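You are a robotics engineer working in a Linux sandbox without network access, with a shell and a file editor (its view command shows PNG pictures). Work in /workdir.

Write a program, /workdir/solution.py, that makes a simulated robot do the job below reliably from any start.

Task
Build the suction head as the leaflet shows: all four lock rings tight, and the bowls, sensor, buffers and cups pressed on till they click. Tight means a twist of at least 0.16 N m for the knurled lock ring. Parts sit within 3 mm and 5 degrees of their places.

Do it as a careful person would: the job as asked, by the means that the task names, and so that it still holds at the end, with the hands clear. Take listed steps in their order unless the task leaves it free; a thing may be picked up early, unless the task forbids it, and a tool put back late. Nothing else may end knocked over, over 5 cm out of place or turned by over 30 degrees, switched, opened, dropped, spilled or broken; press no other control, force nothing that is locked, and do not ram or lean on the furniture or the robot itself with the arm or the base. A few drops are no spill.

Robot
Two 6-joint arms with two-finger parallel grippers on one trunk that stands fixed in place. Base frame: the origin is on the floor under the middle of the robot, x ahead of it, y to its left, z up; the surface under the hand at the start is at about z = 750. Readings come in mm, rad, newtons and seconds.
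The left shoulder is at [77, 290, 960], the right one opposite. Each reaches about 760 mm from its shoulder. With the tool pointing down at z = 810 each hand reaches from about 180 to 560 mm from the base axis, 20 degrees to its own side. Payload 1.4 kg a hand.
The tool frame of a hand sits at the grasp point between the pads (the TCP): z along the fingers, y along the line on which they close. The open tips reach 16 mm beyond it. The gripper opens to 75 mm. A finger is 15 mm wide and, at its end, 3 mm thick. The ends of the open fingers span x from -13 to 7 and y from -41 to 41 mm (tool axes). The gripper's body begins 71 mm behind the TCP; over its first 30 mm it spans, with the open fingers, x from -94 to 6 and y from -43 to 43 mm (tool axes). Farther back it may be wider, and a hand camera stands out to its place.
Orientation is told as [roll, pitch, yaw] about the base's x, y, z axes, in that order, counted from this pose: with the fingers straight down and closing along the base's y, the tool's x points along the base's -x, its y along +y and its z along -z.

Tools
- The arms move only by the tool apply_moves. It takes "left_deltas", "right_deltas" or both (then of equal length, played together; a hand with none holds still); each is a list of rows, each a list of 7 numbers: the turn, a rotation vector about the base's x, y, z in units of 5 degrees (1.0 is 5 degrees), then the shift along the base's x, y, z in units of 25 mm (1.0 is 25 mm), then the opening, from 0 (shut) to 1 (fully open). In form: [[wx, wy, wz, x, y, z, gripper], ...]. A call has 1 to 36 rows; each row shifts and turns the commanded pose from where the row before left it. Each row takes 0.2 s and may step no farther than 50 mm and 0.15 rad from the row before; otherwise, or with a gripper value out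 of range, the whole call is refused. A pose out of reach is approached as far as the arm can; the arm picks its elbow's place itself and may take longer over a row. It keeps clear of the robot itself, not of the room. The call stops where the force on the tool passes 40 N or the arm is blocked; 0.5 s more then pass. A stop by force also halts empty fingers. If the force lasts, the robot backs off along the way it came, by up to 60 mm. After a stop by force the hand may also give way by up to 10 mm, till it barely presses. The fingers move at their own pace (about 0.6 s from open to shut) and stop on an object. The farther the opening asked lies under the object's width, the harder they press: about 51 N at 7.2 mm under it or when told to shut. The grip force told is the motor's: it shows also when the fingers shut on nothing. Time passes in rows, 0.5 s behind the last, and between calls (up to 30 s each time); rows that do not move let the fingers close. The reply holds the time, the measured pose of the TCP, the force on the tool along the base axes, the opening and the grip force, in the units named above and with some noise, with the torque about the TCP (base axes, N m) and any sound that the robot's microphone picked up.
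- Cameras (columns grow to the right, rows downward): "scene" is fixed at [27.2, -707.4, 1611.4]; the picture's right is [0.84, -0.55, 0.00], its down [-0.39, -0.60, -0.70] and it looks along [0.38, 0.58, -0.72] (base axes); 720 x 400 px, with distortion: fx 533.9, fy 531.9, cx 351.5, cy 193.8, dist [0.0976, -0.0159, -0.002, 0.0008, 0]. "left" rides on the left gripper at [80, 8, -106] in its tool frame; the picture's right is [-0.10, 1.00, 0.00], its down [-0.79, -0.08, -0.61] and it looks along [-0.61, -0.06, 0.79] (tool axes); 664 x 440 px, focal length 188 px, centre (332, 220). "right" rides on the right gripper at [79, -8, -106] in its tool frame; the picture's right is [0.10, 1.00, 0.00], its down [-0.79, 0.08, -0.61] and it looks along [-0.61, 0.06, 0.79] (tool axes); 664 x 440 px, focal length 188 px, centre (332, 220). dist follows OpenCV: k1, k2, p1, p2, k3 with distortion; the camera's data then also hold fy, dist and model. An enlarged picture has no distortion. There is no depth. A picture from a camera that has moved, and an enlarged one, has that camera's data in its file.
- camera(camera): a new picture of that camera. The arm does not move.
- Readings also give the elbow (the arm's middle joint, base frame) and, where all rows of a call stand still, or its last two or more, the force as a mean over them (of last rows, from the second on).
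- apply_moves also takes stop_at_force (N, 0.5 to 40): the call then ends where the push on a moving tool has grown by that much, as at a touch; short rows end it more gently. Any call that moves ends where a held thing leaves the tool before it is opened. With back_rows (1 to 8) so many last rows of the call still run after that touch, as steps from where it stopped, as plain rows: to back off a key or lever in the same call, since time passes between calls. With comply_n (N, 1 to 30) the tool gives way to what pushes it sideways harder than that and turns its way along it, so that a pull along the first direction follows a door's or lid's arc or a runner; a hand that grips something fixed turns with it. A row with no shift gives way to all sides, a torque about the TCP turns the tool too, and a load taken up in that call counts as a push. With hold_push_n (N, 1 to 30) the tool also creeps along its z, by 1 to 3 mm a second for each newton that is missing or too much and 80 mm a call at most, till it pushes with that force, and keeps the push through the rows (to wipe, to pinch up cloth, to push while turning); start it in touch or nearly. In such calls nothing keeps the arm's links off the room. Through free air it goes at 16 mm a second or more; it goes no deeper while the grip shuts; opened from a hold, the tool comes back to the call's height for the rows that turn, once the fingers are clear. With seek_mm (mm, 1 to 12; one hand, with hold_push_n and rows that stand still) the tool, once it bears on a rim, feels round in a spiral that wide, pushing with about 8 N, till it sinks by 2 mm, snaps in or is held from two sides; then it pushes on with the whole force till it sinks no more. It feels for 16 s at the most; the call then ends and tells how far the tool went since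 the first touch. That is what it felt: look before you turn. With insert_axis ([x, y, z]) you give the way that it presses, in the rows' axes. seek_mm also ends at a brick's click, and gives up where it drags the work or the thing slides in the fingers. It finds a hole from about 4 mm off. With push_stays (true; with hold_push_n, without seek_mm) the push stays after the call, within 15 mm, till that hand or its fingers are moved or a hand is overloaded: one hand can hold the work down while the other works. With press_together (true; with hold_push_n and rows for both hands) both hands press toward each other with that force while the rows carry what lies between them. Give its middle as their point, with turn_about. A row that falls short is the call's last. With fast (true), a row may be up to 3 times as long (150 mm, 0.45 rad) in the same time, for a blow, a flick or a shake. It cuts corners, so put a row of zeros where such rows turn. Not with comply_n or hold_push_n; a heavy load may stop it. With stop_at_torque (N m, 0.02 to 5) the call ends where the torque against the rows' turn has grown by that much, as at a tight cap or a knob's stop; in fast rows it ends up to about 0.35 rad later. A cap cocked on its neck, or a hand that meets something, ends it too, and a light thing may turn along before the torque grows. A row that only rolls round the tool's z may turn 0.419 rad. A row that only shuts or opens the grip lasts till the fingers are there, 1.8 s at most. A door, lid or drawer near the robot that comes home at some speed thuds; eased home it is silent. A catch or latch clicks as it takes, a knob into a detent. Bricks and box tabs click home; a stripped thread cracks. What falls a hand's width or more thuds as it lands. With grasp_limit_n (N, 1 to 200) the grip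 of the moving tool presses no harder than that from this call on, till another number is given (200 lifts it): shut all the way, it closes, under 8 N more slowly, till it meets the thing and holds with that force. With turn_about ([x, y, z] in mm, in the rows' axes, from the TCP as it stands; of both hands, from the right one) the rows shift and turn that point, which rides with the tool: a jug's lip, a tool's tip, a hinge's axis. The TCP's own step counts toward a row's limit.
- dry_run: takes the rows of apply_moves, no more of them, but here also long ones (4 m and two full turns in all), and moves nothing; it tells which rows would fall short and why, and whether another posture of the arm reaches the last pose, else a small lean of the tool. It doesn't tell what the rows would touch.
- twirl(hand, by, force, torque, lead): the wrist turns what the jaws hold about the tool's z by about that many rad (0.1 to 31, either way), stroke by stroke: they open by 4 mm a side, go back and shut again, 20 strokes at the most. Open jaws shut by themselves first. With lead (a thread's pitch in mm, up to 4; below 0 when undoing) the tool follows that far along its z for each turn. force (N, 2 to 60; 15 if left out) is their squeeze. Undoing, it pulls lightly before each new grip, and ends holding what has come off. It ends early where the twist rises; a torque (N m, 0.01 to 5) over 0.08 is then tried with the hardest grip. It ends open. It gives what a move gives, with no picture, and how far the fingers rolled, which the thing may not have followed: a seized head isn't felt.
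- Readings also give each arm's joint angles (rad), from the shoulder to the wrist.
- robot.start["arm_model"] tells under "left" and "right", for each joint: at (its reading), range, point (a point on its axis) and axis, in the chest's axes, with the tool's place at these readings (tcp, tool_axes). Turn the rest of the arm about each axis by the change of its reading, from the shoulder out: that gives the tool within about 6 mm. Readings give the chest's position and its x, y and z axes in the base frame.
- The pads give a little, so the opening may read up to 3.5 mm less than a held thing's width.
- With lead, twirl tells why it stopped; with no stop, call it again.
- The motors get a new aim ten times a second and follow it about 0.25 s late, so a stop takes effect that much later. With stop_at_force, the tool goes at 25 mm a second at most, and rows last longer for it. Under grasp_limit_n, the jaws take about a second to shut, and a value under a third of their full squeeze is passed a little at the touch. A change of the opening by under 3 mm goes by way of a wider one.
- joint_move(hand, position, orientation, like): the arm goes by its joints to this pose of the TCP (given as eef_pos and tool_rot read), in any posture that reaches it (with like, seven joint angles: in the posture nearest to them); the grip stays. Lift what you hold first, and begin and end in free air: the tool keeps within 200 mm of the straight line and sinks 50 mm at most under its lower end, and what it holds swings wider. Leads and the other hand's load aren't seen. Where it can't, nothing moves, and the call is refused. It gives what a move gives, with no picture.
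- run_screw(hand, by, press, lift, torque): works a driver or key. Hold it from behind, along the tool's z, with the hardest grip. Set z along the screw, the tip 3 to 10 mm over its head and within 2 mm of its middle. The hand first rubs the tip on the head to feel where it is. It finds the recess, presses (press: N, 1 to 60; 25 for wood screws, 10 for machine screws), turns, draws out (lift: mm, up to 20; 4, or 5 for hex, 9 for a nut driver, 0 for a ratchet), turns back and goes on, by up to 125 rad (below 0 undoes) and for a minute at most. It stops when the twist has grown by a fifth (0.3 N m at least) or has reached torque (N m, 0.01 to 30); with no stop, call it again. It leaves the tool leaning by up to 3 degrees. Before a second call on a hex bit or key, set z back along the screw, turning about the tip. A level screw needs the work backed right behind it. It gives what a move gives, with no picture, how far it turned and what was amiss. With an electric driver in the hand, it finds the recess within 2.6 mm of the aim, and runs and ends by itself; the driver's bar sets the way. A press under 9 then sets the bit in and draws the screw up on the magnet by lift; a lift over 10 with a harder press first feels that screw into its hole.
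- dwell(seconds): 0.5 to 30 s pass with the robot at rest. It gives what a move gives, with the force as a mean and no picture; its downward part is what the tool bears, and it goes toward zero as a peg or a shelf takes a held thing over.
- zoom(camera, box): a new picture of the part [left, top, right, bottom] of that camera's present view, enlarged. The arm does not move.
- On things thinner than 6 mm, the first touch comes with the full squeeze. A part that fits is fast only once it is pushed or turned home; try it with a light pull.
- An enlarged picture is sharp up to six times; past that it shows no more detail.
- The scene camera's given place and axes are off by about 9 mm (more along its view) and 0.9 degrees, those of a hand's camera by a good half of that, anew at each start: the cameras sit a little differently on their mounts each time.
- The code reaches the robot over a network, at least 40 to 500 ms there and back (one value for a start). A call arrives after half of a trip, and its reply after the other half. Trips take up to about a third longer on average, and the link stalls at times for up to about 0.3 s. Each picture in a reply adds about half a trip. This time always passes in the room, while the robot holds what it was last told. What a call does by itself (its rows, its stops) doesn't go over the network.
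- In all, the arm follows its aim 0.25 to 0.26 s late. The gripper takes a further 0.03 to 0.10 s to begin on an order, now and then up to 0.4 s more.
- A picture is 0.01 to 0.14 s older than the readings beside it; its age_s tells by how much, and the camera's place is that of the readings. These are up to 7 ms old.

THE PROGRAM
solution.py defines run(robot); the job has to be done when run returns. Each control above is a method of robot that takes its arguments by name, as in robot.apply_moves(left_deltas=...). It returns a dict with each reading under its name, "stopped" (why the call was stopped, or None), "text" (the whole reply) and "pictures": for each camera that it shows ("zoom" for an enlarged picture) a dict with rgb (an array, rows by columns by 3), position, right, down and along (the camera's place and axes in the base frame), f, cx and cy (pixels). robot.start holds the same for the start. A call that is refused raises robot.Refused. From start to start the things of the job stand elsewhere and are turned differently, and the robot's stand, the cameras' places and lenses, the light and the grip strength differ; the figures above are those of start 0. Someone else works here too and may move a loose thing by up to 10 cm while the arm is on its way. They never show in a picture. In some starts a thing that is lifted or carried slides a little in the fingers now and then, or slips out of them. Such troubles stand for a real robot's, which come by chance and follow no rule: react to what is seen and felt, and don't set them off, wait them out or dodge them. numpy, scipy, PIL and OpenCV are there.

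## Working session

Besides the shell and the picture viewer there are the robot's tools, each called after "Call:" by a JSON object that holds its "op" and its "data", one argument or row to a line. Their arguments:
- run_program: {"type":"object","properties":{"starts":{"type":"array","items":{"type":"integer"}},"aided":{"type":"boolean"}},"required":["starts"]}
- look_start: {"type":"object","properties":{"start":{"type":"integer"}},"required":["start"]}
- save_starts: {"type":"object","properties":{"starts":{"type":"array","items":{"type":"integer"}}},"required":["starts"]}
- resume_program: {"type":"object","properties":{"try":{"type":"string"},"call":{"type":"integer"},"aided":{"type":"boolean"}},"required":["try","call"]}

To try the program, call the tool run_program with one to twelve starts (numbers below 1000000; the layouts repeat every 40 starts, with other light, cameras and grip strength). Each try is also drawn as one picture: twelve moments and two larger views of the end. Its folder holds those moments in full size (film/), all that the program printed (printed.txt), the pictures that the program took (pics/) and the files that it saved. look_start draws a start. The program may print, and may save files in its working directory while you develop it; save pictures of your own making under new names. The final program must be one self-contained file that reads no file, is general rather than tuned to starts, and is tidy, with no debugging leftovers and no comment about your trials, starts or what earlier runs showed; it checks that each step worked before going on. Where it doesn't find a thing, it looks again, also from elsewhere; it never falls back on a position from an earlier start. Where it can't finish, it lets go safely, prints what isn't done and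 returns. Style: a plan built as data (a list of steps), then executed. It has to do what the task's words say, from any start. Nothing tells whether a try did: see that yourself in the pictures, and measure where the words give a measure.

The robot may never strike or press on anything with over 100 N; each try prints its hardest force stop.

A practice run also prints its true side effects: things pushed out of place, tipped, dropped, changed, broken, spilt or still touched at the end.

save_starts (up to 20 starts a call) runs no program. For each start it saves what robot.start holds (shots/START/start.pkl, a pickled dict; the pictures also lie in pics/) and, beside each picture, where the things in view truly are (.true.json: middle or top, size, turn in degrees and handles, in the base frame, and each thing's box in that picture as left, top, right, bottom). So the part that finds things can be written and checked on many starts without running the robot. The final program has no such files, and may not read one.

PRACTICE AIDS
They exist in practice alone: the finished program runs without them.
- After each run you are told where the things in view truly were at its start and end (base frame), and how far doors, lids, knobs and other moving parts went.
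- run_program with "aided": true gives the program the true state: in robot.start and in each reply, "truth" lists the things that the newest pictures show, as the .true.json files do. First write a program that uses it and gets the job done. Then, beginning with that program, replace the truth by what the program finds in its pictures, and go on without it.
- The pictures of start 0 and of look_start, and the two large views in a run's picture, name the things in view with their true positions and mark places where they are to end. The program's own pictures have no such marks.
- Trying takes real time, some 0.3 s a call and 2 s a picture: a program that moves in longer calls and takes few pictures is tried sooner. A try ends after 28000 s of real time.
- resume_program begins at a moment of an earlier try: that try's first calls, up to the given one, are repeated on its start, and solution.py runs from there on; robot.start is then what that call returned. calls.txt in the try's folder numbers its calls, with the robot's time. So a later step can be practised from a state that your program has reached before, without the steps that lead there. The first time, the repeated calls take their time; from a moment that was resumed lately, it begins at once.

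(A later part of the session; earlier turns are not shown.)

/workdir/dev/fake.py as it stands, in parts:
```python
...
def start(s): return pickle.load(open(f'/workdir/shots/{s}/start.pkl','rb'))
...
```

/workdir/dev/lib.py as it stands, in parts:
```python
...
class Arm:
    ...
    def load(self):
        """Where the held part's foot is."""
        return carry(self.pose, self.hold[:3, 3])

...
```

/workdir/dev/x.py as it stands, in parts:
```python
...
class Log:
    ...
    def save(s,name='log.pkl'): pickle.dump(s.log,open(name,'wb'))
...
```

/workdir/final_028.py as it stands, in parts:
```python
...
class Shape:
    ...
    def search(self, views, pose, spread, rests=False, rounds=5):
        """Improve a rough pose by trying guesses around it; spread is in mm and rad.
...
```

```bash
cd /workdir/runs/030_start34 && head -40 calls.txt | awk '{printf "%s:%s:%s ", $1,$2,substr($4,1,5)}'; echo; tail -95 calls.txt | awk '{printf "%s:%s:%s ", $1,$2,substr($4,1,5)}'; echo; ls pics/*.png | sed 's#pics/##;s#.png##' | sort -n | (head -20; echo ...; tail -30) | tr '\n' ' '; ls pics/*.png | sed 's#pics/##;s#.png##' | sort -n | tail -24 | tr '\n' ' '; sed -n 1,22p /workdir/solution.py; sed -n 100,150p /workdir/solution.py; sed -n 1005,1042p /workdir/solution.py;  sed -n 1171,1185p /workdir/solution.py
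```

```text
1:0.5:zoom 2:1.0:camer 3:1.6:zoom 4:2.1:camer 5:5.8:apply 6:6.7:joint 7:9.9:apply 8:10.2:camer 9:10.6:zoom 10:14.3:apply 11:14.6:camer 12:15.0:zoom 13:17.9:apply 14:18.1:camer 15:18.7:zoom 16:21.6:apply 17:21.9:camer 18:22.3:zoom 19:25.0:apply 20:25.2:camer 21:25.6:zoom 22:28.8:apply 23:29.1:camer 24:29.6:zoom 25:31.9:apply 26:32.9:apply 27:34.0:apply 28:35.2:apply 29:36.7:joint 30:41.7:apply 31:41.9:camer 32:42.3:zoom 33:46.3:apply 34:46.6:camer 35:47.1:zoom 36:51.1:apply 37:51.3:camer 38:51.7:zoom 39:74.8:apply 40:75.0:camer 
631:1072.0:apply 632:1073.4:apply 633:1074.8:apply 634:1076.2:apply 635:1077.5:apply 636:1078.9:apply 637:1080.3:apply 638:1081.6:apply 639:1083.3:apply 640:1084.3:joint 641:1085.5:apply 642:1087.3:apply 643:1087.6:zoom 644:1093.3:apply 645:1094.3:joint 646:1098.3:apply 647:1098.6:camer 648:1099.0:zoom 649:1102.3:apply 650:1102.6:camer 651:1103.0:zoom 652:1104.7:apply 653:1105.8:apply 654:1107.8:apply 655:1108.8:apply 656:1112.5:apply 657:1112.8:camer 658:1113.2:zoom 659:1116.8:apply 660:1117.0:camer 661:1117.4:zoom 662:1120.8:apply 663:1121.1:camer 664:1121.5:zoom 665:1144.0:apply 666:1144.3:camer 667:1144.7:zoom 668:1150.5:apply 669:1150.7:camer 670:1151.1:zoom 671:1152.7:apply 672:1153.9:apply 673:1155.9:apply 674:1157.2:apply 675:1163.2:apply 676:1163.5:camer 677:1164.0:zoom 678:1169.6:apply 679:1170.6:apply 680:1171.7:apply 681:1173.2:apply 682:1174.2:apply 683:1175.3:apply 684:1176.6:apply 685:1177.6:apply 686:1178.8:apply 687:1180.0:apply 688:1181.0:apply 689:1182.3:apply 690:1183.6:apply 691:1184.5:apply 692:1185.7:apply 693:1187.0:apply 694:1187.9:apply 695:1189.1:apply 696:1190.4:apply 697:1191.3:apply 698:1192.5:apply 699:1193.8:apply 700:1194.7:apply 701:1195.9:apply 702:1197.2:apply 703:1198.1:apply 704:1199.3:apply 705:1200.6:apply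 706:1201.6:apply 707:1202.7:apply 708:1204.2:apply 709:1205.2:apply 710:1206.3:apply 711:1207.6:apply 712:1208.6:apply 713:1209.7:apply 714:1211.1:apply 715:1212.0:apply 716:1213.2:apply 717:1214.5:apply 718:1215.4:apply 719:1216.6:apply 720:1218.1:apply 721:1219.0:apply 722:1220.7:apply 723:1221.8:apply 724:1222.9:joint 725:1227.3:apply 
000_left 000_right 000_scene 001_zoom 002_left 003_zoom 004_right 009_left 010_zoom 013_left 014_zoom 016_left 017_zoom 020_left 021_zoom 023_left 024_zoom 027_left 028_zoom 037_left ... 574_zoom 577_zoom 579_right 580_zoom 583_zoom 590_zoom 593_right 693_zoom 697_left 698_zoom 700_left 701_zoom 707_left 708_zoom 710_left 711_zoom 713_left 714_zoom 717_left 718_zoom 720_left 721_zoom 727_left 728_zoom """Build the suction head as the leaflet shows.

All places are kept in the mat's frame: the origin lies on the mat under the
middle of the base plate, x points toward the leaflet, y to the left, z up.
Lengths are in mm, angles in rad.  Poses are 4 x 4 matrices.
"""
from dataclasses import dataclass
from functools import cache

import cv2
import numpy as np
from scipy.linalg import block_diag
from scipy.spatial.transform import Rotation

cv2.setNumThreads(1)

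X, Y, Z = np.eye(3)
DEG = np.pi / 180
TOOL_DOWN = np.diag([-1.0, 1.0, -1.0])


class Trouble(Exception):

# ---------------------------------------------------------------- the kit

MAT_HEIGHT = 762.0
TABLE_Z = -12.0
TABLE_FRONT = -246.0
PLATE_Z = 32.0
MAT = np.array([[-200.0, -400.0, TABLE_Z], [90.0, 400.0, 0.0]])
PLATE = np.array([[-60.0, -120.0, PLATE_Z - 18], [60.0, 120.0, PLATE_Z]])
BAR = np.array([[-163.0, -76.0, 0.0], [-131.0, 76.0, 14.6]])
STEMS = [(38.0, 95.0), (38.0, -95.0), (-38.0, 95.0), (-38.0, -95.0)]
STEM_HEIGHT = 56.0
SEATS = [(30.0, 31.0), (30.0, -31.0)]
SENSOR_HOLE = (-34.0, 0.0)
BUFFER_HOLES = [(-34.0, 46.0), (-34.0, -46.0)]
PINS = [(5.5, 363.5), (5.5, 307), (5.5, 251), (5.5, 195), (-147, 280), (-147, 220),
        (-75.5, -200), (-75.5, -276), (-75.5, -352), (14.5, -352)]
LABEL = np.array([[-202.0, 239.0, TABLE_Z], [-186.0, 392.0, 0.0]])
AREA = np.array([[-252.0, -480.0], [156.0, 528.0]])
PATCH = 24.0
SURE = 0.47
PITCH = 1.25
SNUG, TIGHT = 0.2, 0.3  # twists in N m
WRIST_FRICTION = 0.13
COUNTS = {"spring": 4, "ring": 4, "filter": 2, "bowl": 2, "sensor": 1, "buffer": 2, "cup": 4}
ROBOT_DECK = np.array([[-85.0, -430.0, 790.0], [162.0, 430.0, 858.0]])
SHOULDERS = [(60.0, 300.0, 850.0), (60.0, -300.0, 850.0)]
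HAND_CORNERS = np.array([(x, y, z) for x in (-94, 6) for y in (-45, 45) for z in (-68, -110)])


def ground_height(points):
    """The height of the table, the mat, the bar or the plate under each point."""
    x, y = points[..., 0], points[..., 1]
    height = np.full(x.shape, TABLE_Z)
    for low, high in (MAT, BAR, PLATE):
        height[(x > low[0]) & (x < high[0]) & (y > low[1]) & (y < high[1])] = high[2]
    return height


def on_open_mat(point, margin=16):
    return not ground_height(point + margin * level(np.arange(8) * np.pi / 4)).any()


def finger_corners(opening, side):
    """Corners of one finger's hull in the tool frame."""
    outline = [(7, 16, 3), (-9, 16, 3), (7, -10, 8), (-36, -10, 8), (7, -55, 23), (-84, -55, 23),
               (7, -71, 23), (-98, -62, 23), (-98, -71, 23)]
    return np.array([(x, side * (opening / 2 + y), z) for x, z, thick in outline for y in (0, thick)])


# ---------------------------------------------------------------- pictures
        gaps[near] = np.minimum(gaps[near], solid.distance(flat[near]) - sizes[near])
    return gaps.reshape(centres.shape[:2]).min(1)


def fixture_solids():
    solids = [Solid.box([[TABLE_FRONT, -1000, -60], [1000, 1000, TABLE_Z]]), Solid.box(MAT),
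              Solid.box(BAR), Solid.box([[-66, -126, 0], [66, 126, PLATE_Z]])]
    return solids + post_solids()


def post_solids():
    solids = [Solid.rod((x, y, 0), Z, 5, 12) for x, y in PINS]
    solids += [Solid.rod((x, y, PLATE_Z), Z, 4, STEM_HEIGHT) for x, y in STEMS]
    for x, y in SEATS:
        solids += [Solid.rod((x, y, PLATE_Z), Z, 13, 7), Solid.rod((x, y, PLATE_Z), Z, 4, 20)]
    return solids


@cache
def hand_balls(opening):
    """Balls (x, y, z, radius) in the tool frame that stand for the hand, with room to spare
    where it is far from the fingertips."""
    balls = []
    for z in (16, 12, 7, 2, -4, -10, -18, -27, -36, -46, -58):
        back, thick = max(z - 25, -98), np.interp(z, [-55, -10, 16], [23, 8, 3])
        spare = np.interp(z, [-60, -5], [4, 0])
        for x in np.linspace(back, 7, int((7 - back) / (5.5 + 1.5 * spare)) + 2):
            balls += [(x, side * (opening / 2 + y), z, spare) for side in (-1, 1) for y in (0, thick)]
    wide = max(43, opening / 2 + 23) - 13
    balls += [(x, y, -86, 20) for x in np.linspace(-81, -7, 6) for y in np.linspace(-wide, wide, 6)]
    balls += [(-44, 0, z, 38) for z in (-115, -145, -175)]
    balls += [(x, 0, -112, 14) for x in (10, 30, 50, 70)]
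    balls += [(88, 0, -120, 27)]
    return np.array(balls, float)


# ---------------------------------------------------------------- finding things

def leaflet_solid(views=()):
    """The leaflet and its stand, fitted to the views; without views, all the room it may take."""
    lean, half, height = turn(28 * DEG * Y), 208, 300
    if not views:
        return Solid.box([[0, -260, 0], [200, 330, height + 10]], pose_of(lean, [105, 0, TABLE_Z]))
    corners = np.array([(0, -half, 0), (0, half, 0), (0, half, height), (0, -half, height)]) @ lean.T
    points, tangents = joined([line_points(a, b, 20) for a, b in zip(corners, np.roll(corners, -1, 0))])
    generator, best = np.random.default_rng(0), np.array([145, 35, 0.0])
    for number, narrow in enumerate((1, 0.15, 0.09, 0.05, 0.03)):
        tries = best + generator.standard_normal((300 if number else 3000, 3)) * [35, 50, 0.12] * narrow
        poses = pose_of(turn(tries[:, 2:] * Z), tries * [1, 1, 0] + TABLE_Z * Z)
        scores = sum(view.edge_score(carry(poses, points), tangents, 2 if number < 3 else 1) for view in views)
        best, pose = tries[np.argmax(scores)], poses[np.argmax(scores)]
    return Solid.box([[-8, -half - 12, 0], [150, half + 12, height + 10]], pose @ pose_of(lean))
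```

```bash
cd /workdir/runs/030_start34 && python - <<'E'
import json
for n in ['009_left','013_left','016_left','020_left','023_left','027_left','037_left','697_left','700_left','707_left','710_left','713_left','717_left','720_left','727_left']:
    j=json.load(open(f'pics/{n}.json')); print(n,j['position'],j['along'])
from PIL import Image, ImageDraw
W=Image.new('RGB',(1600,1060))
for i,n in enumerate(['000_left','016_left','020_left','023_left','027_left','037_left','717_left','720_left','727_left']):
    im=Image.open(f'pics/{n}.png').convert('RGB'); im.thumbnail((533,353)); ImageDraw.Draw(im).text((4,4),n,fill=(255,255,0)); W.paste(im,((i%3)*533,(i//3)*353))
W.save('/workdir/tmp/a.png')
E
```

```text
009_left [286.5, 20.3, 1022.7] [0.3339, -0.6508, -0.682]
013_left [491.0, 8.3, 1027.1] [-0.1328, -0.4905, -0.8612]
016_left [485.6, 128.8, 1022.2] [0.1859, -0.6025, -0.7761]
020_left [289.2, 137.4, 1023.1] [0.4813, -0.5558, -0.6779]
023_left [276.6, 249.5, 1019.4] [0.669, -0.2779, -0.6894]
027_left [512.9, 228.9, 1016.7] [0.5681, -0.548, -0.614]
037_left [533.5, 149.0, 1005.3] [0.286, 0.7593, -0.5846]
697_left [244.6, 163.8, 920.7] [0.8305, 0.1146, -0.5452]
700_left [289.7, 336.0, 916.5] [0.6723, -0.5687, -0.4741]
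707_left [248.7, 115.4, 988.5] [0.4279, -0.12, -0.8959]
710_left [203.3, 265.6, 999.1] [0.8288, -0.3056, -0.4688]
713_left [310.1, 379.5, 985.2] [0.5483, -0.2886, -0.7849]
717_left [575.7, 337.4, 913.9] [0.3513, 0.8048, -0.4784]
720_left [545.8, 499.9, 910.5] [0.5919, -0.6707, -0.447]
727_left [603.7, 259.0, 1011.0] [-0.0085, 0.7868, -0.6171]
```

View /workdir/tmp/a.png

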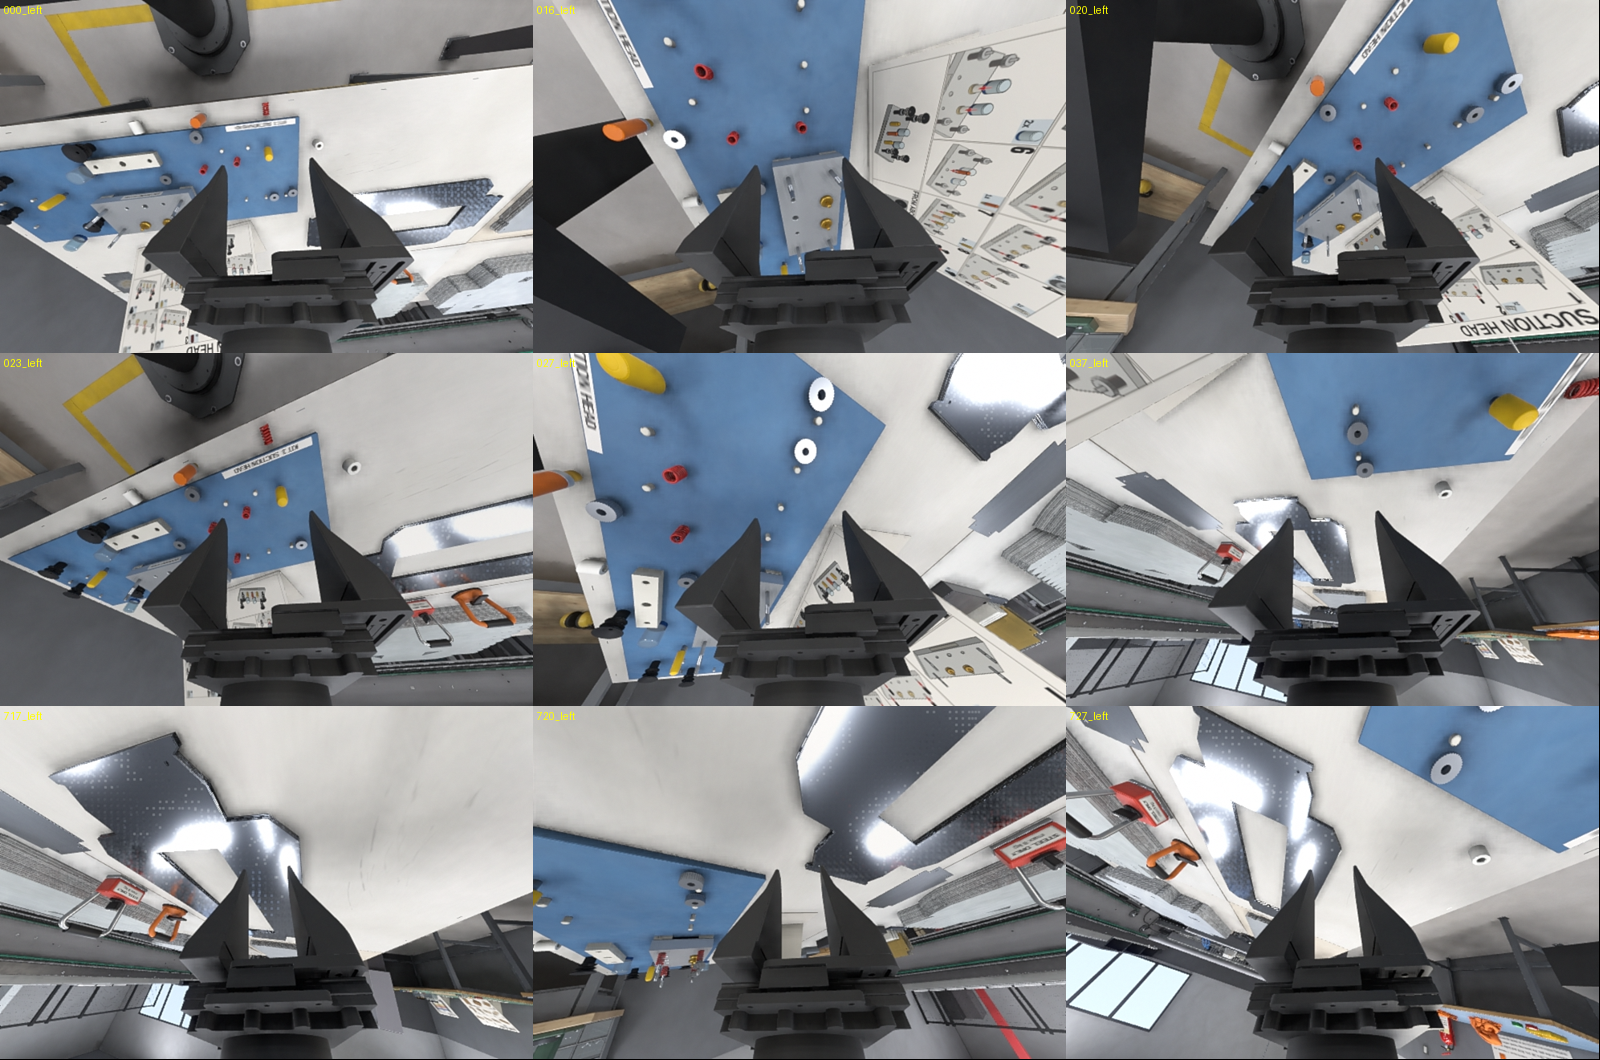

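```bash
cd /workdir && cat > solution.py <<'E'
import numpy as np
def show(r,hand):
    print([round(v,3) for v in r[hand+"_joint angles"]], r[hand+"_eef_pos"], r[hand+"_tool_rot"], "F",r[hand+"_force"], "T",r[hand+"_ft_torque"], r["stopped"] if "stopped" in r else "")
def run(robot):
    print(robot.start["text"][:700])
    show(robot.start,"left")
    for row in ([0,0,0,0,0,0,1],[0,0,0,0,0,.2,1],[0,0,0,0,0,-.2,1],[0,0,0,-.2,0,0,1],[0,0,0,-.2,0,0,1],[0,0,0,.2,0,0,1]):
        show(robot.apply_moves(left_deltas=[row]*3),"left")
E
sed -n 752,822p final_028.py
```

```text
# ---------------------------------------------------------------- where an arm is

class Chain:
    """An arm's nominal kinematics in the robot's base frame."""

    JOINTS = [0, 1, 3, 4, 5, 6]
    SQUARE = np.array([0, 0, 1, 1, 1, 0]) * np.pi / 2

    def __init__(self, start, hand):
        model = start["arm_model"][hand]
        chest = np.round(start["chest position"], 0)
        self.limits = np.array(model["range"])[self.JOINTS]
        self.zero = np.array(model["at"])[self.JOINTS]
        self.points = np.array(model["point"])[self.JOINTS] + chest
        self.axes = unit(np.array(model["axis"])[self.JOINTS])
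        axes = Rotation.from_matrix(np.array(model["tool_axes"]).T).as_matrix()
        self.tool = pose_of(axes, np.array(model["tcp"]) + chest)
        tool, self.points, axes = self.forward(self.SQUARE)
        self.points[:, 1] = self.points[0, 1]
        self.zero, self.axes = self.SQUARE, np.round(axes)
        self.tool = pose_of(TOOL_DOWN, [tool[0, 3], self.points[0, 1], tool[2, 3]])
        upper, fore = np.diff(self.points[1:4], axis=0)
        self.straight = self.SQUARE[2] - angle_between(unit(upper), unit(fore))

    def forward(self, joints):
        """The tool's pose, and a point on each joint's axis with that axis."""
        joints = np.asarray(joints)
        link = pose_of(place=np.zeros(joints.shape[:-1] + (3,)))
        turns = turn((joints - self.zero)[..., None] * self.axes)
        moves = pose_of(turns, self.points - (turns @ self.points[:, :, None])[..., 0])
        points, axes = [], []
        for index in range(6):
            points.append(link[..., :3, :3] @ self.points[index] + link[..., :3, 3])
            axes.append(link[..., :3, :3] @ self.axes[index])
            link = link @ moves[..., index, :, :]
        return link @ self.tool, np.stack(points, -2), np.stack(axes, -2)

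    def solve(self, poses):
        """Joint angles for tool poses, elbow up; NaN where the arm is too short."""
        foot = self.points[0]
        wrist = np.array([self.points[5, 0], foot[1], self.points[4, 2]])
        _, shoulder, elbow, knuckle = (self.points[:4, 0] - foot[0]) + 1j * self.points[:4, 2]
        rotation = poses[..., :3, :3] @ TOOL_DOWN
        centre = poses[..., :3, 3] - rotation @ (self.tool[:3, 3] - wrist)
        out = centre - foot
        swing = np.arctan2(out[..., 1], out[..., 0])
        rest = turn(-swing[..., None] * Z) @ rotation
        pitch = np.arctan2(rest[..., 0, 2], rest[..., 2, 2])
        lean = -np.arcsin(np.clip(rest[..., 1, 2], -1, 1))
        roll = np.arctan2(rest[..., 1, 0], rest[..., 1, 1])
        drop = wrist[0] - foot[0] + 1j * wrist[2] - knuckle
        span = (np.hypot(out[..., 0], out[..., 1]) + 1j * centre[..., 2]
                - drop * np.exp(-1j * pitch) - shoulder)
        upper, fore = elbow - shoulder, knuckle - elbow
        cosine = (abs(span) ** 2 - abs(upper) ** 2 - abs(fore) ** 2) / (2 * abs(upper * fore))
        bend = np.arccos(np.where(np.abs(cosine) < 1, cosine, np.nan)) + np.angle(fore / upper)
        lift = -np.angle(span / (upper + fore * np.exp(-1j * np.nan_to_num(bend))))
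        signs = self.axes.sum(1)
        return self.SQUARE + signs * np.stack([swing, lift, bend, pitch - lift - bend, lean, roll], -1)

    def torques(self, tool, points, axes):
        """The arm's weight on each joint in N m, roughly."""
        centres = np.array([points[0], (points[1] + points[2]) / 2, (points[2] + points[3]) / 2,
                            points[4], points[5], carry(tool, [-10, 0, -105])])
        newtons = np.array([0, 12.8, 9.8, 4.4, 3.9, 7.4])
        moments = np.cumsum((centres * newtons[:, None])[::-1], 0)[::-1]
        levers = moments - np.cumsum(newtons[::-1])[::-1, None] * points
        return (axes * np.cross(levers, -Z)).sum(1) / 1000


class Calibration:
```

Call:
{"op": "resume_program", "data": {
  "try": "030_start34",
  "call": 25
}}

```text
start 34: the program ran to its end; ended at 41 s after 6 calls; force stops 1, the hardest at 40 N; side effects: none; picture: runs/031_start34/film.png
truly, at the start (base frame, mm): coil spring middle [323.0, 234.0, 757.0], turned 90.0 degrees; coil spring middle [436.0, 74.0, 775.0], turned 39.0 degrees; coil spring middle [426.0, 155.0, 775.0], turned 66.0 degrees; coil spring middle [539.0, 77.0, 775.0], turned -36.0 degrees; air filter middle [412.0, 349.0, 762.0], turned -162.0 degrees; air filter middle [328.0, -36.0, 759.0], turned -90.0 degrees; knurled lock ring middle [541.0, 287.0, 769.0], turned 172.0 degrees; suction cup middle [408.0, -378.0, 780.0], turned -86.0 degrees; knurled lock ring middle [452.0, -24.0, 769.0], turned -45.0 degrees; suction cup middle [357.0, -148.0, 780.0], turned 7.0 degrees; knurled lock ring middle [360.0, 82.0, 769.0], turned 92.0 degrees; suction cup middle [495.0, -439.0, 780.0], turned 58.0 degrees; knurled lock ring middle [549.0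, 235.0, 769.0], turned 179.0 degrees; suction cup middle [560.0, -262.0, 780.0], turned -143.0 degrees; filter bowl middle [410.0, -189.0, 780.0], turned -3.0 degrees; buffer peg middle [406.0, 229.0, 790.0], turned -68.0 degrees
truly, at the end (base frame, mm): coil spring middle [323.0, 234.0, 757.0], turned 90.0 degrees; coil spring middle [436.0, 74.0, 775.0], turned 39.0 degrees; coil spring middle [426.0, 155.0, 775.0], turned 66.0 degrees; coil spring middle [539.0, 77.0, 775.0], turned -36.0 degrees; air filter middle [412.0, 349.0, 762.0], turned -162.0 degrees; air filter middle [328.0, -36.0, 759.0], turned -90.0 degrees; knurled lock ring middle [541.0, 287.0, 769.0], turned 172.0 degrees; suction cup middle [408.0, -378.0, 780.0], turned -86.0 degrees; knurled lock ring middle [452.0, -24.0, 769.0], turned -45.0 degrees; suction cup middle [357.0, -148.0, 780.0], turned 7.0 degrees; knurled lock ring middle [360.0, 82.0, 769.0], turned 92.0 degrees; suction cup middle [495.0, -439.0, 780.0], turned 58.0 degrees; knurled lock ring middle [549.0, 235.0, 769.0], turned 179.0 degrees; suction cup middle [560.0, -262.0, 780.0], turned -143.0 degrees; filter bowl middle [410.0, -189.0, 780.0], turned -3.0 degrees; buffer peg middle [406.0, 229.0, 790.0], turned -68.0 degrees
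t: 31.9
left_eef_pos: [602.6, 275.8, 889.3]
left_tool_rot: [0.304, -0.157, -0.817]
left_force: [12.5, -1.6, 2.2]
left_ft_torque: [-0.04, 0.04, 0.02]
left_gripper_width: 75.1
left_grasp_force: 0.0
left_joint angles: [0.138, 1.072, 0.0, 0.593, 1.166, 1.709, -0.677]
left_elbow: [311.0, 266.9, 1086.7]
right_eef_pos: [141.1, -523.9, 999.6]
right_tool_rot: [-0.004, -0.002, -1.225]
right_force: [0.8, -0.1, -0.4]
right_ft_torque: [0.02, 0.0, -0.03]
right_gripper_width: 74.9
right_grasp_force: 0.0
right_joint angles: [-1.222, 0.038, 0.0, 1.709, 1.393, 1.574, 0.003]
right_elbow: [71.5, -328.0, 1223.1]
left joints allow a turn about the tool's z of: [1.396, -0.524]
chest position: [-0.2, -0.0, 959.9]
c
[0.138, 1.072, 0.0, 0.593, 1.166, 1.709, -0.677] [602.6, 275.8, 889.3] [0.304, -0.157, -0.817] F [12.5, -1.6, 2.2] T [-0.04, 0.04, 0.02] stopped in row 7 (left hand): the force on the tool passed its limit at 40 N (the readings are from after the stop); the commanded pose is now the measured one
[0.138, 1.063, 0.0, 0.597, 1.175, 1.709, -0.677] [600.2, 275.5, 892.5] [0.3, -0.153, -0.819] F [10.8, -1.6, 0.7] T [0.01, 0.02, 0.06] None
[0.14, 1.051, 0.0, 0.552, 1.166, 1.709, -0.677] [611.2, 273.7, 912.5] [0.342, -0.204, -0.825] F [-28.0, 4.2, -11.3] T [-0.06, -0.62, 0.03] None
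[0.138, 1.068, 0.0, 0.637, 1.114, 1.71, -0.677] [605.9, 274.9, 879.9] [0.311, -0.166, -0.819] F [12.8, -1.9, 1.6] T [0.01, 0.09, 0.02] None
[0.14, 0.949, 0.0, 0.852, 1.014, 1.71, -0.677] [591.5, 275.9, 882.7] [0.312, -0.167, -0.82] F [10.7, -2.1, 1.6] T [0.0, 0.09, -0.01] None
[0.143, 0.862, 0.0, 1.019, 0.944, 1.71, -0.675] [574.4, 277.0, 880.7] [0.305, -0.161, -0.822] F [8.9, -1.9, 0.4] T [-0.02, 0.1, -0.08] None
[0.141, 0.911, 0.0, 0.892, 0.991, 1.71, -0.677] [590.2, 275.5, 891.0] [0.326, -0.185, -0.824] F [-12.0, 1.7, -3.2] T [0.02, -0.08, -0.02] None
```

```bash
cd /workdir && cp final_028.py solution.py && cd runs/030_start33 && python - <<'E'
import glob,re,os,json
num=lambda f:int(re.search(r'(\d+)_',os.path.basename(f)).group(1))
fs=sorted(glob.glob('pics/*.png'),key=num)
print(len(fs),num(fs[-1]))
E
python - <<'E'
from PIL import Image, ImageDraw
import glob,re,os
os.chdir('/workdir/runs/030_start33')
num=lambda f:int(re.search(r'(\d+)_',os.path.basename(f)).group(1))
fs=sorted(glob.glob('pics/*zoom.png'),key=num)
fs=[f for f in fs if num(f)>1480][::3][:35]
W=Image.new('RGB',(1600,215*7))
for i,f in enumerate(fs):
    im=Image.open(f).convert('RGB'); im.thumbnail((320,215)); ImageDraw.Draw(im).text((4,4),os.path.basename(f),fill=(255,255,0)); W.paste(im,((i%5)*320,(i//5)*215))
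W.save('/workdir/tmp/a.png')
E
```

```text
547 1866
```

View /workdir/tmp/a.png

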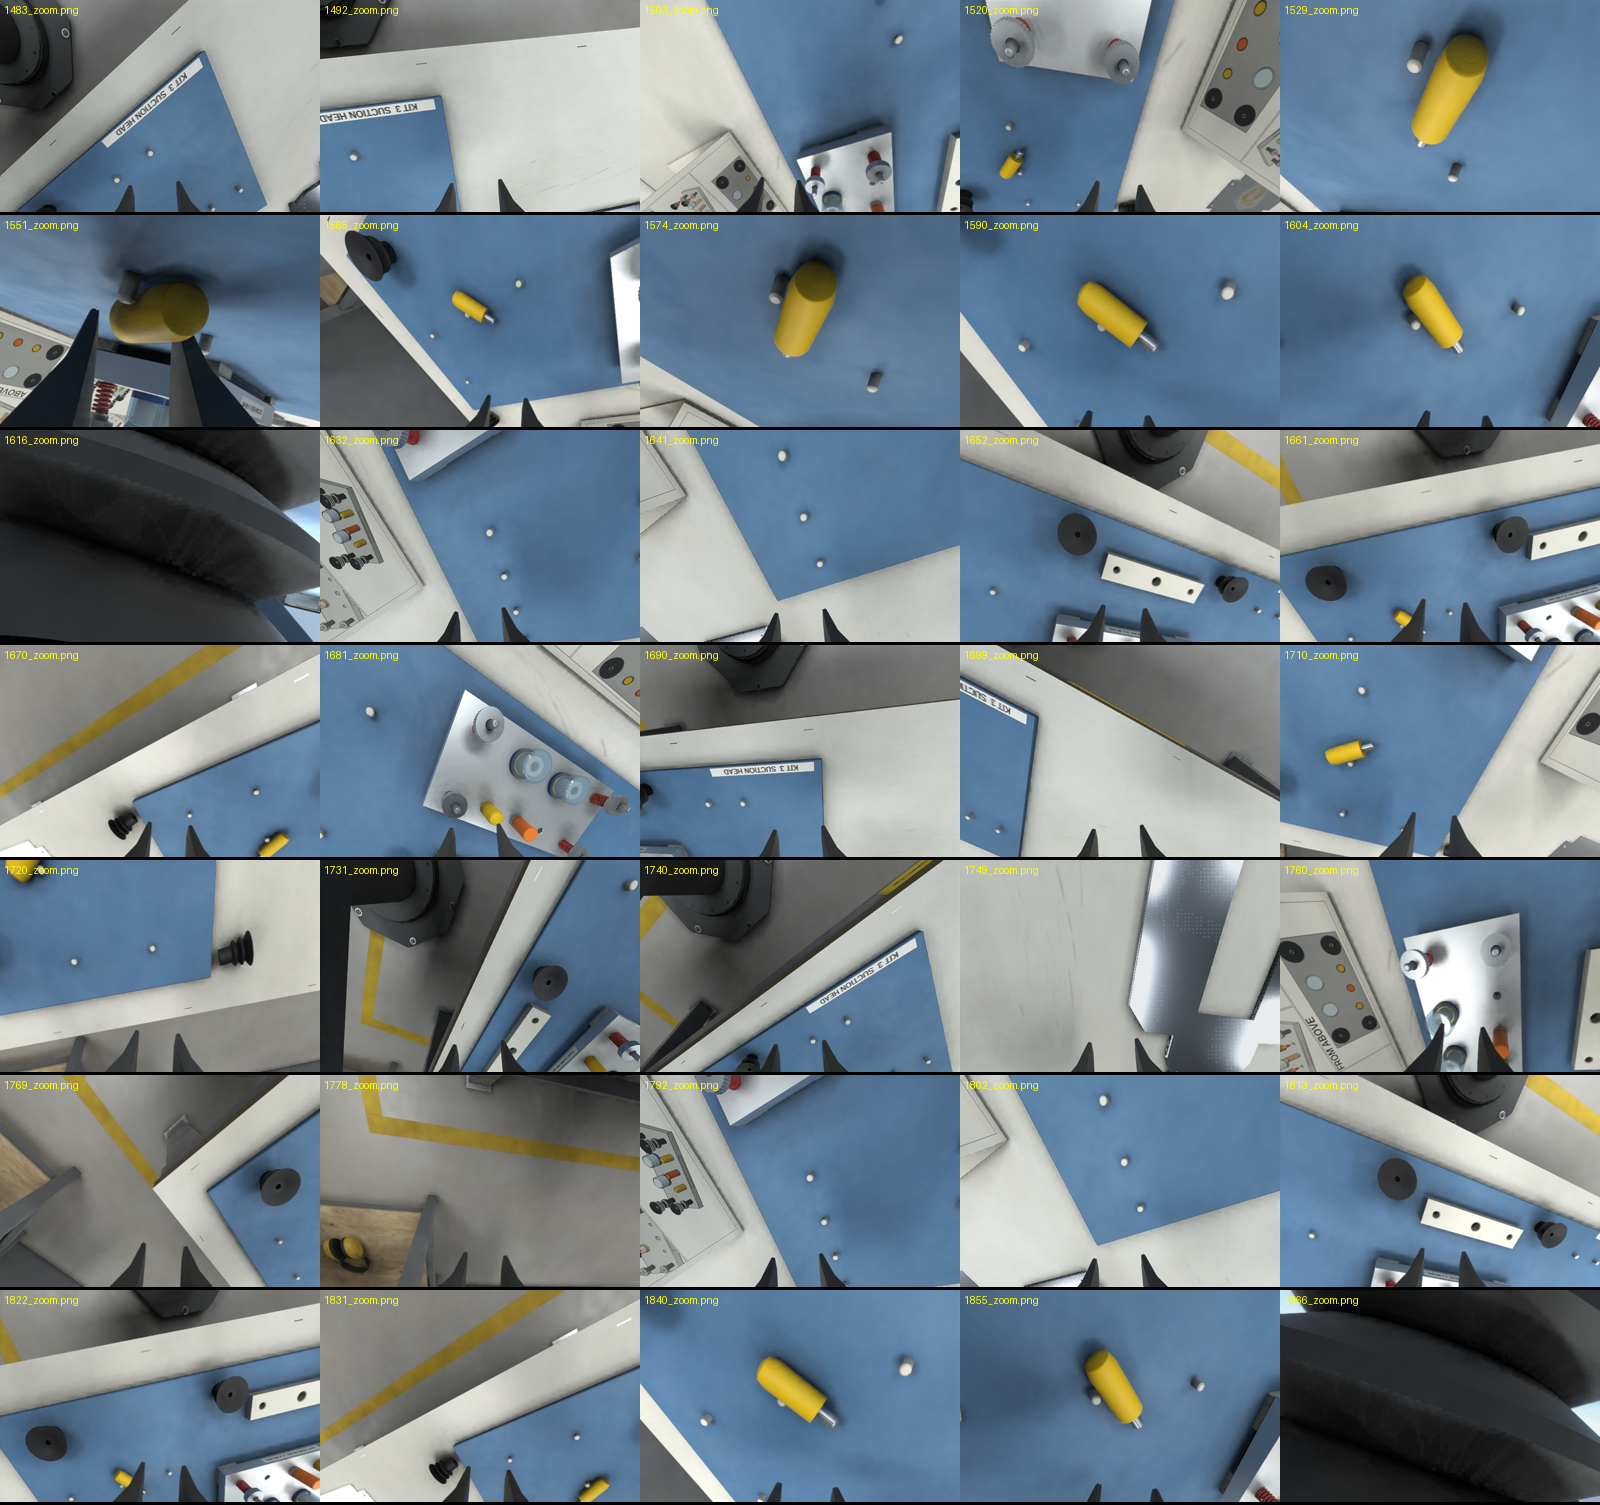

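```bash
cd /workdir && python - <<'E'
from PIL import Image, ImageDraw
import glob,re,os
os.chdir('/workdir/runs/030_start33')
num=lambda f:int(re.search(r'(\d+)_',os.path.basename(f)).group(1))
fs=sorted(glob.glob('pics/*zoom.png'),key=num)
fs=[f for f in fs if 1130<num(f)<1470]
print(len(fs)); fs=fs[::2][:48]
W=Image.new('RGB',(1600,177*8))
for i,f in enumerate(fs):
    im=Image.open(f).convert('RGB'); im.thumbnail((266,177)); ImageDraw.Draw(im).text((4,4),os.path.basename(f),fill=(255,0,0)); W.paste(im,((i%6)*266,(i//6)*177))
W.save('/workdir/tmp/a.png')
E
```

```text
67
```

View /workdir/tmp/a.png

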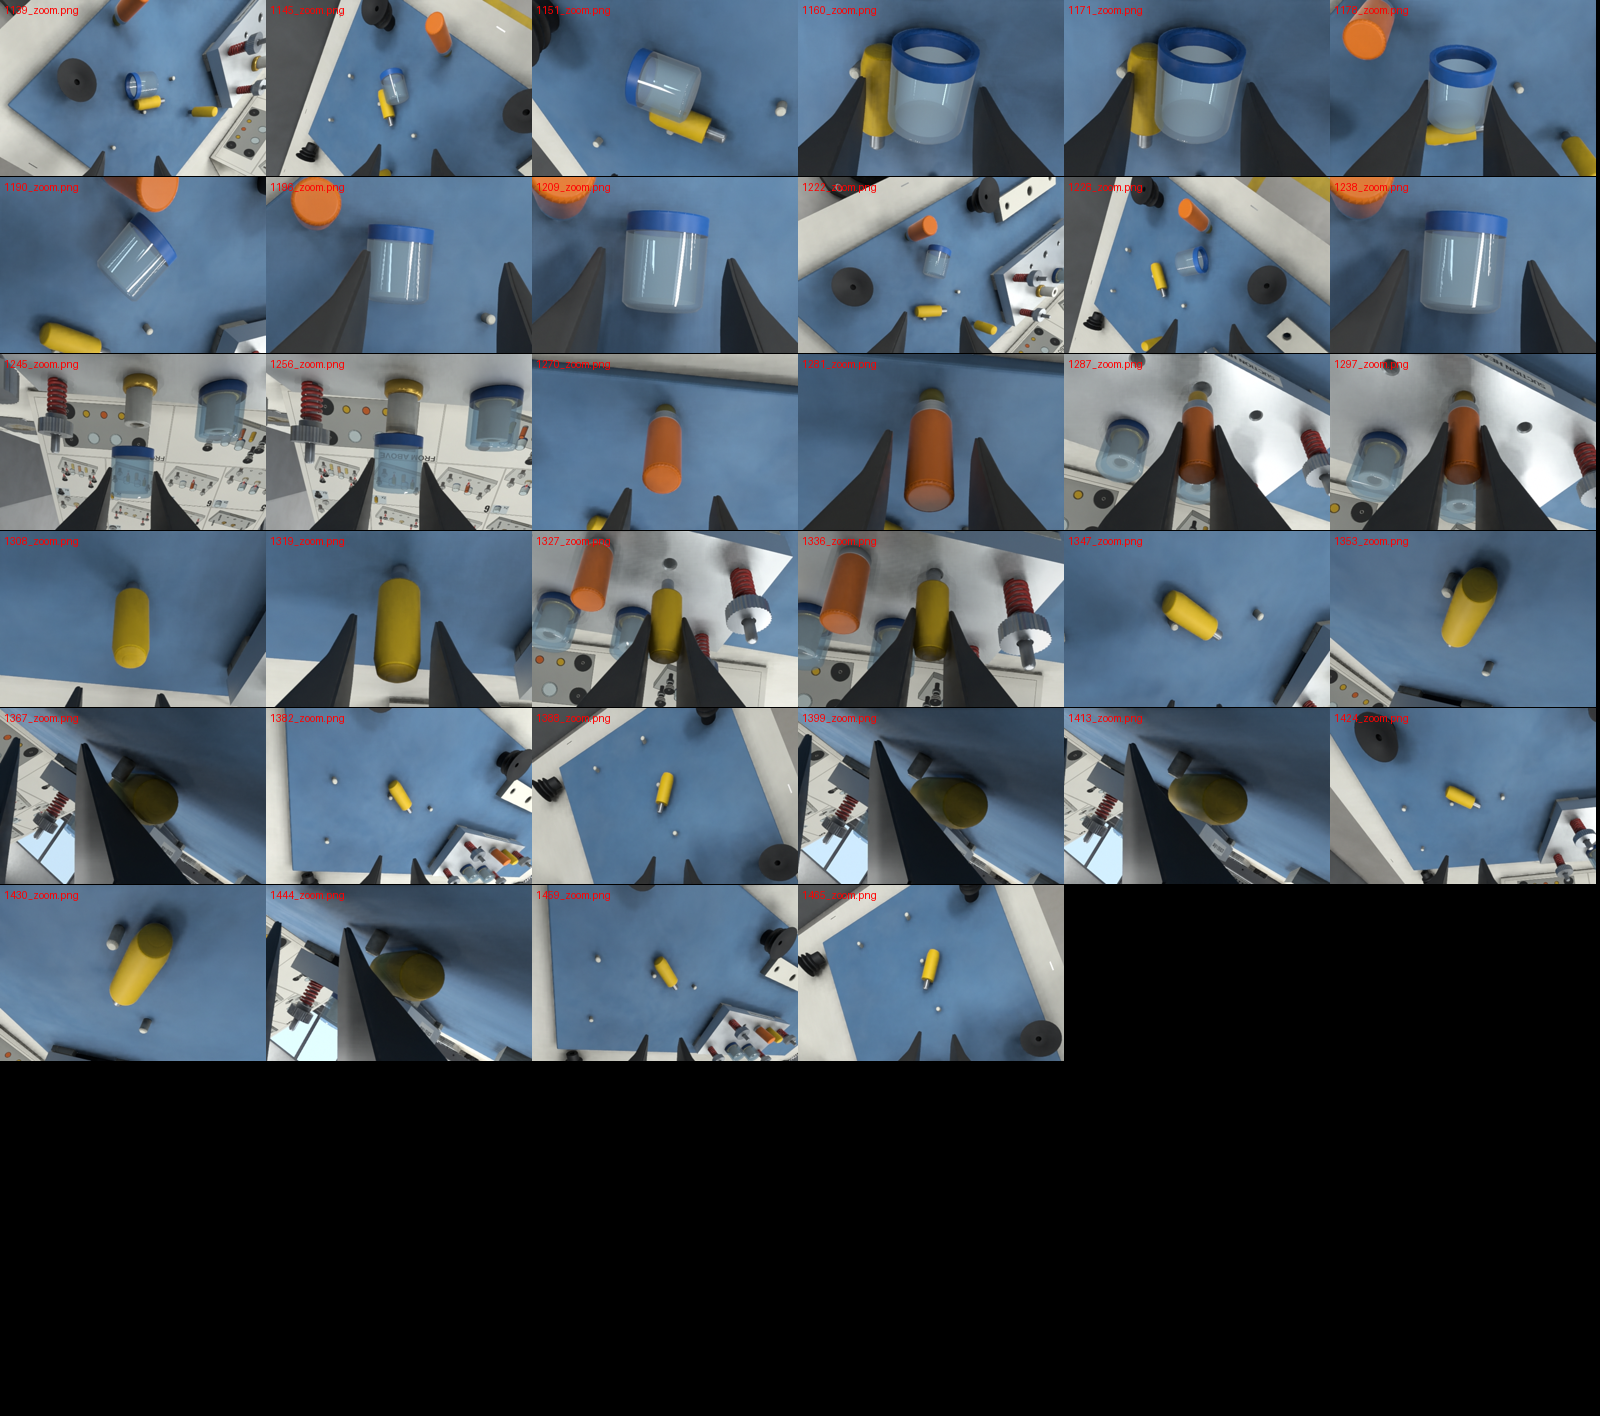

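```bash
cd /workdir && python - <<'E'
from PIL import Image, ImageDraw
import glob,re,os
num=lambda f:int(re.search(r'(\d+)_',os.path.basename(f)).group(1))
W=Image.new('RGB',(1600,177*8))
fs=sorted(glob.glob('runs/030_start37/pics/*zoom.png'),key=num)
print([num(f) for f in fs][-150::6])
a=[f for f in fs if num(f)>800][:30]
fs=sorted(glob.glob('runs/030_start35/pics/*zoom.png'),key=num)
print([num(f) for f in fs][-200::6])
for i,f in enumerate(a):
    im=Image.open(f).convert('RGB'); im.thumbnail((266,177)); ImageDraw.Draw(im).text((4,4),os.path.basename(f),fill=(255,0,0)); W.paste(im,((i%6)*266,(i//6)*177))
W.crop((0,0,1600,177*5)).save('/workdir/tmp/a.png')
E
```

```text
[731, 753, 780, 813, 839, 857, 877, 896, 924, 946, 964, 984, 1005, 1025, 1043, 1066, 1089, 1118, 1136, 1156, 1181, 1206, 1224, 1244, 1262]
[919, 947, 980, 1008, 1028, 1057, 1088, 1109, 1140, 1163, 1183, 1203, 1224, 1242, 1262, 1283, 1303, 1321, 1344, 1365, 1383, 1407, 1428, 1448, 1466, 1487, 1507, 1527, 1545, 1566, 1589, 1609, 1627, 1649]
```

View /workdir/tmp/a.png

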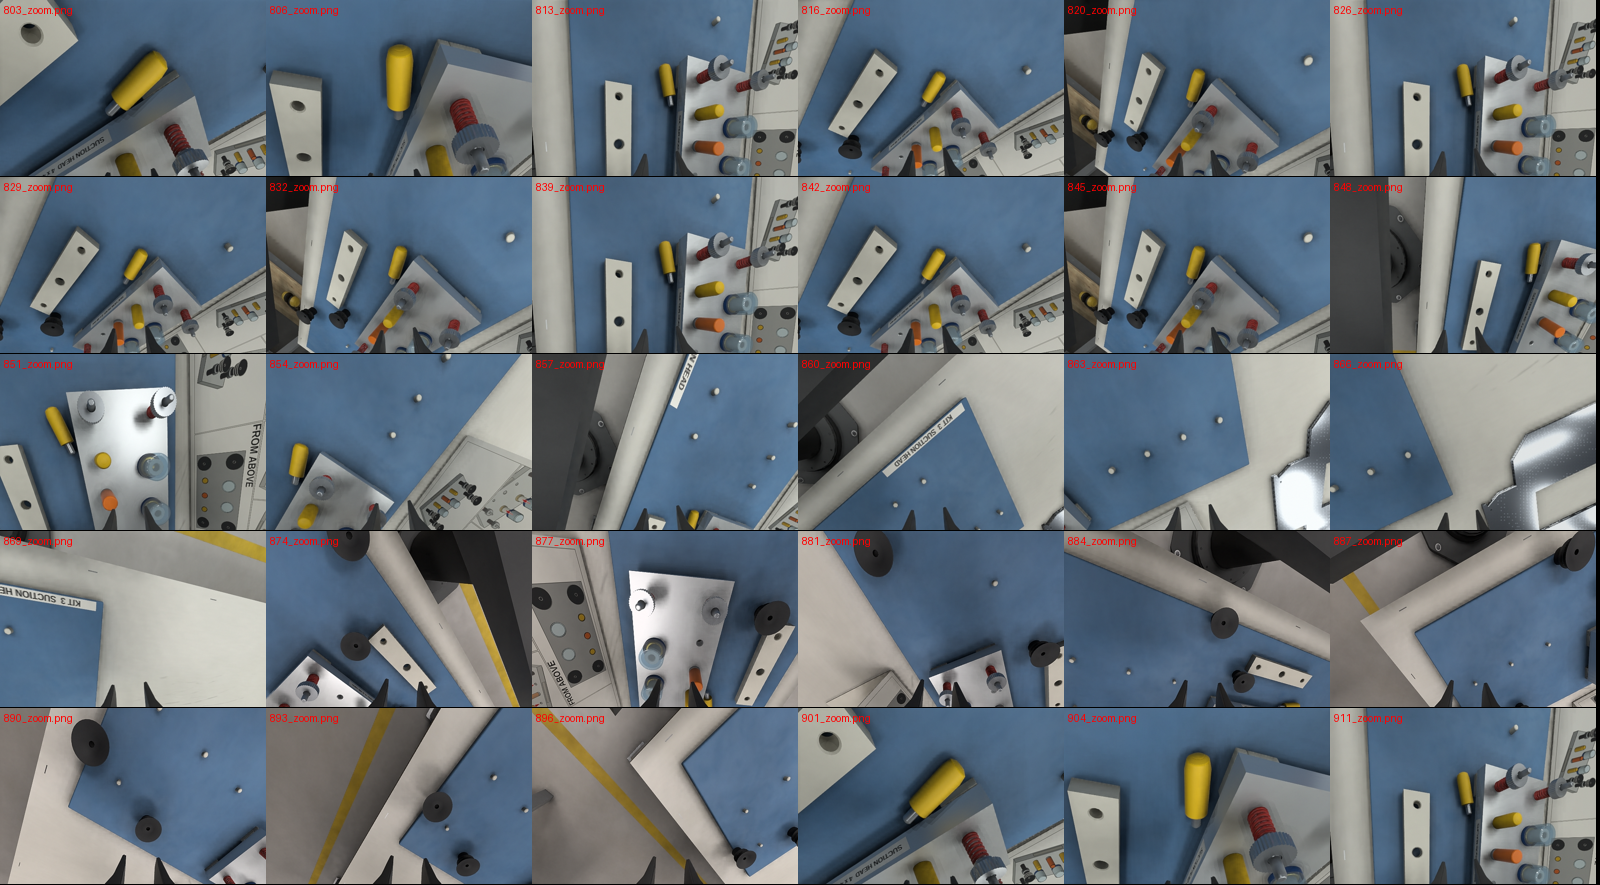

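```bash
cd /workdir && cat > dev/watch.py <<'E'
"""watch.py run x y z first last [most]: crops of one place in the pictures that show it"""
import sys,glob,os,re,json
import numpy as np
from PIL import Image, ImageDraw
run=sys.argv[1]; p=np.array(list(map(float,sys.argv[2:5]))); a,b=int(sys.argv[5]),int(sys.argv[6]); most=int(sys.argv[7]) if len(sys.argv)>7 else 40
num=lambda f:int(re.search(r'(\d+)_',os.path.basename(f)).group(1))
out=[]
for f in sorted(glob.glob(f'/workdir/runs/{run}/pics/*.png'),key=num):
    if not a<=num(f)<=b or 'scene' in f or not os.path.exists(f[:-3]+'json'): continue
    j=json.load(open(f[:-3]+'json')); d=p-np.array(j['position']); z=d@j['along']
    if z<30 or np.linalg.norm(d)>420: continue
    u,v=j['cx']+j['f']*(d@j['right'])/z,j['cy']+j['f']*(d@j['down'])/z
    im=Image.open(f)
    if not(10<u<im.width-10 and 10<v<im.height-10): continue
    if 'zoom' not in f and v>225 and 150<u<510: continue
    r=j['f']*75/z
    c=im.convert('RGB').crop((u-r,v-r,u+r,v+r)).resize((160,160),Image.LANCZOS); ImageDraw.Draw(c).text((2,2),str(num(f)),fill=(255,0,0)); out.append(c)
print(len(out))
if len(out)>most: out=[out[int(i)] for i in np.linspace(0,len(out)-1,most)]
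W=Image.new('RGB',(1600,160*((len(out)+9)//10)))
for i,c in enumerate(out): W.paste(c,((i%10)*160,(i//10)*160))
W.save('/workdir/tmp/'+(sys.argv[8] if len(sys.argv)>8 else 'a')+'.png')
E
python dev/watch.py 030_start37 340 50 780 0 810 40 a; python dev/watch.py 030_start33 492 -354 780 800 1140 30 b; python - <<'E'
from PIL import Image
a,b=Image.open('/workdir/tmp/a.png'),Image.open('/workdir/tmp/b.png')
W=Image.new('RGB',(1600,a.height+b.height+10),'red');W.paste(a,(0,0));W.paste(b,(0,a.height+10));W.save('/workdir/tmp/a.png')
E
```

```text
50
33
```

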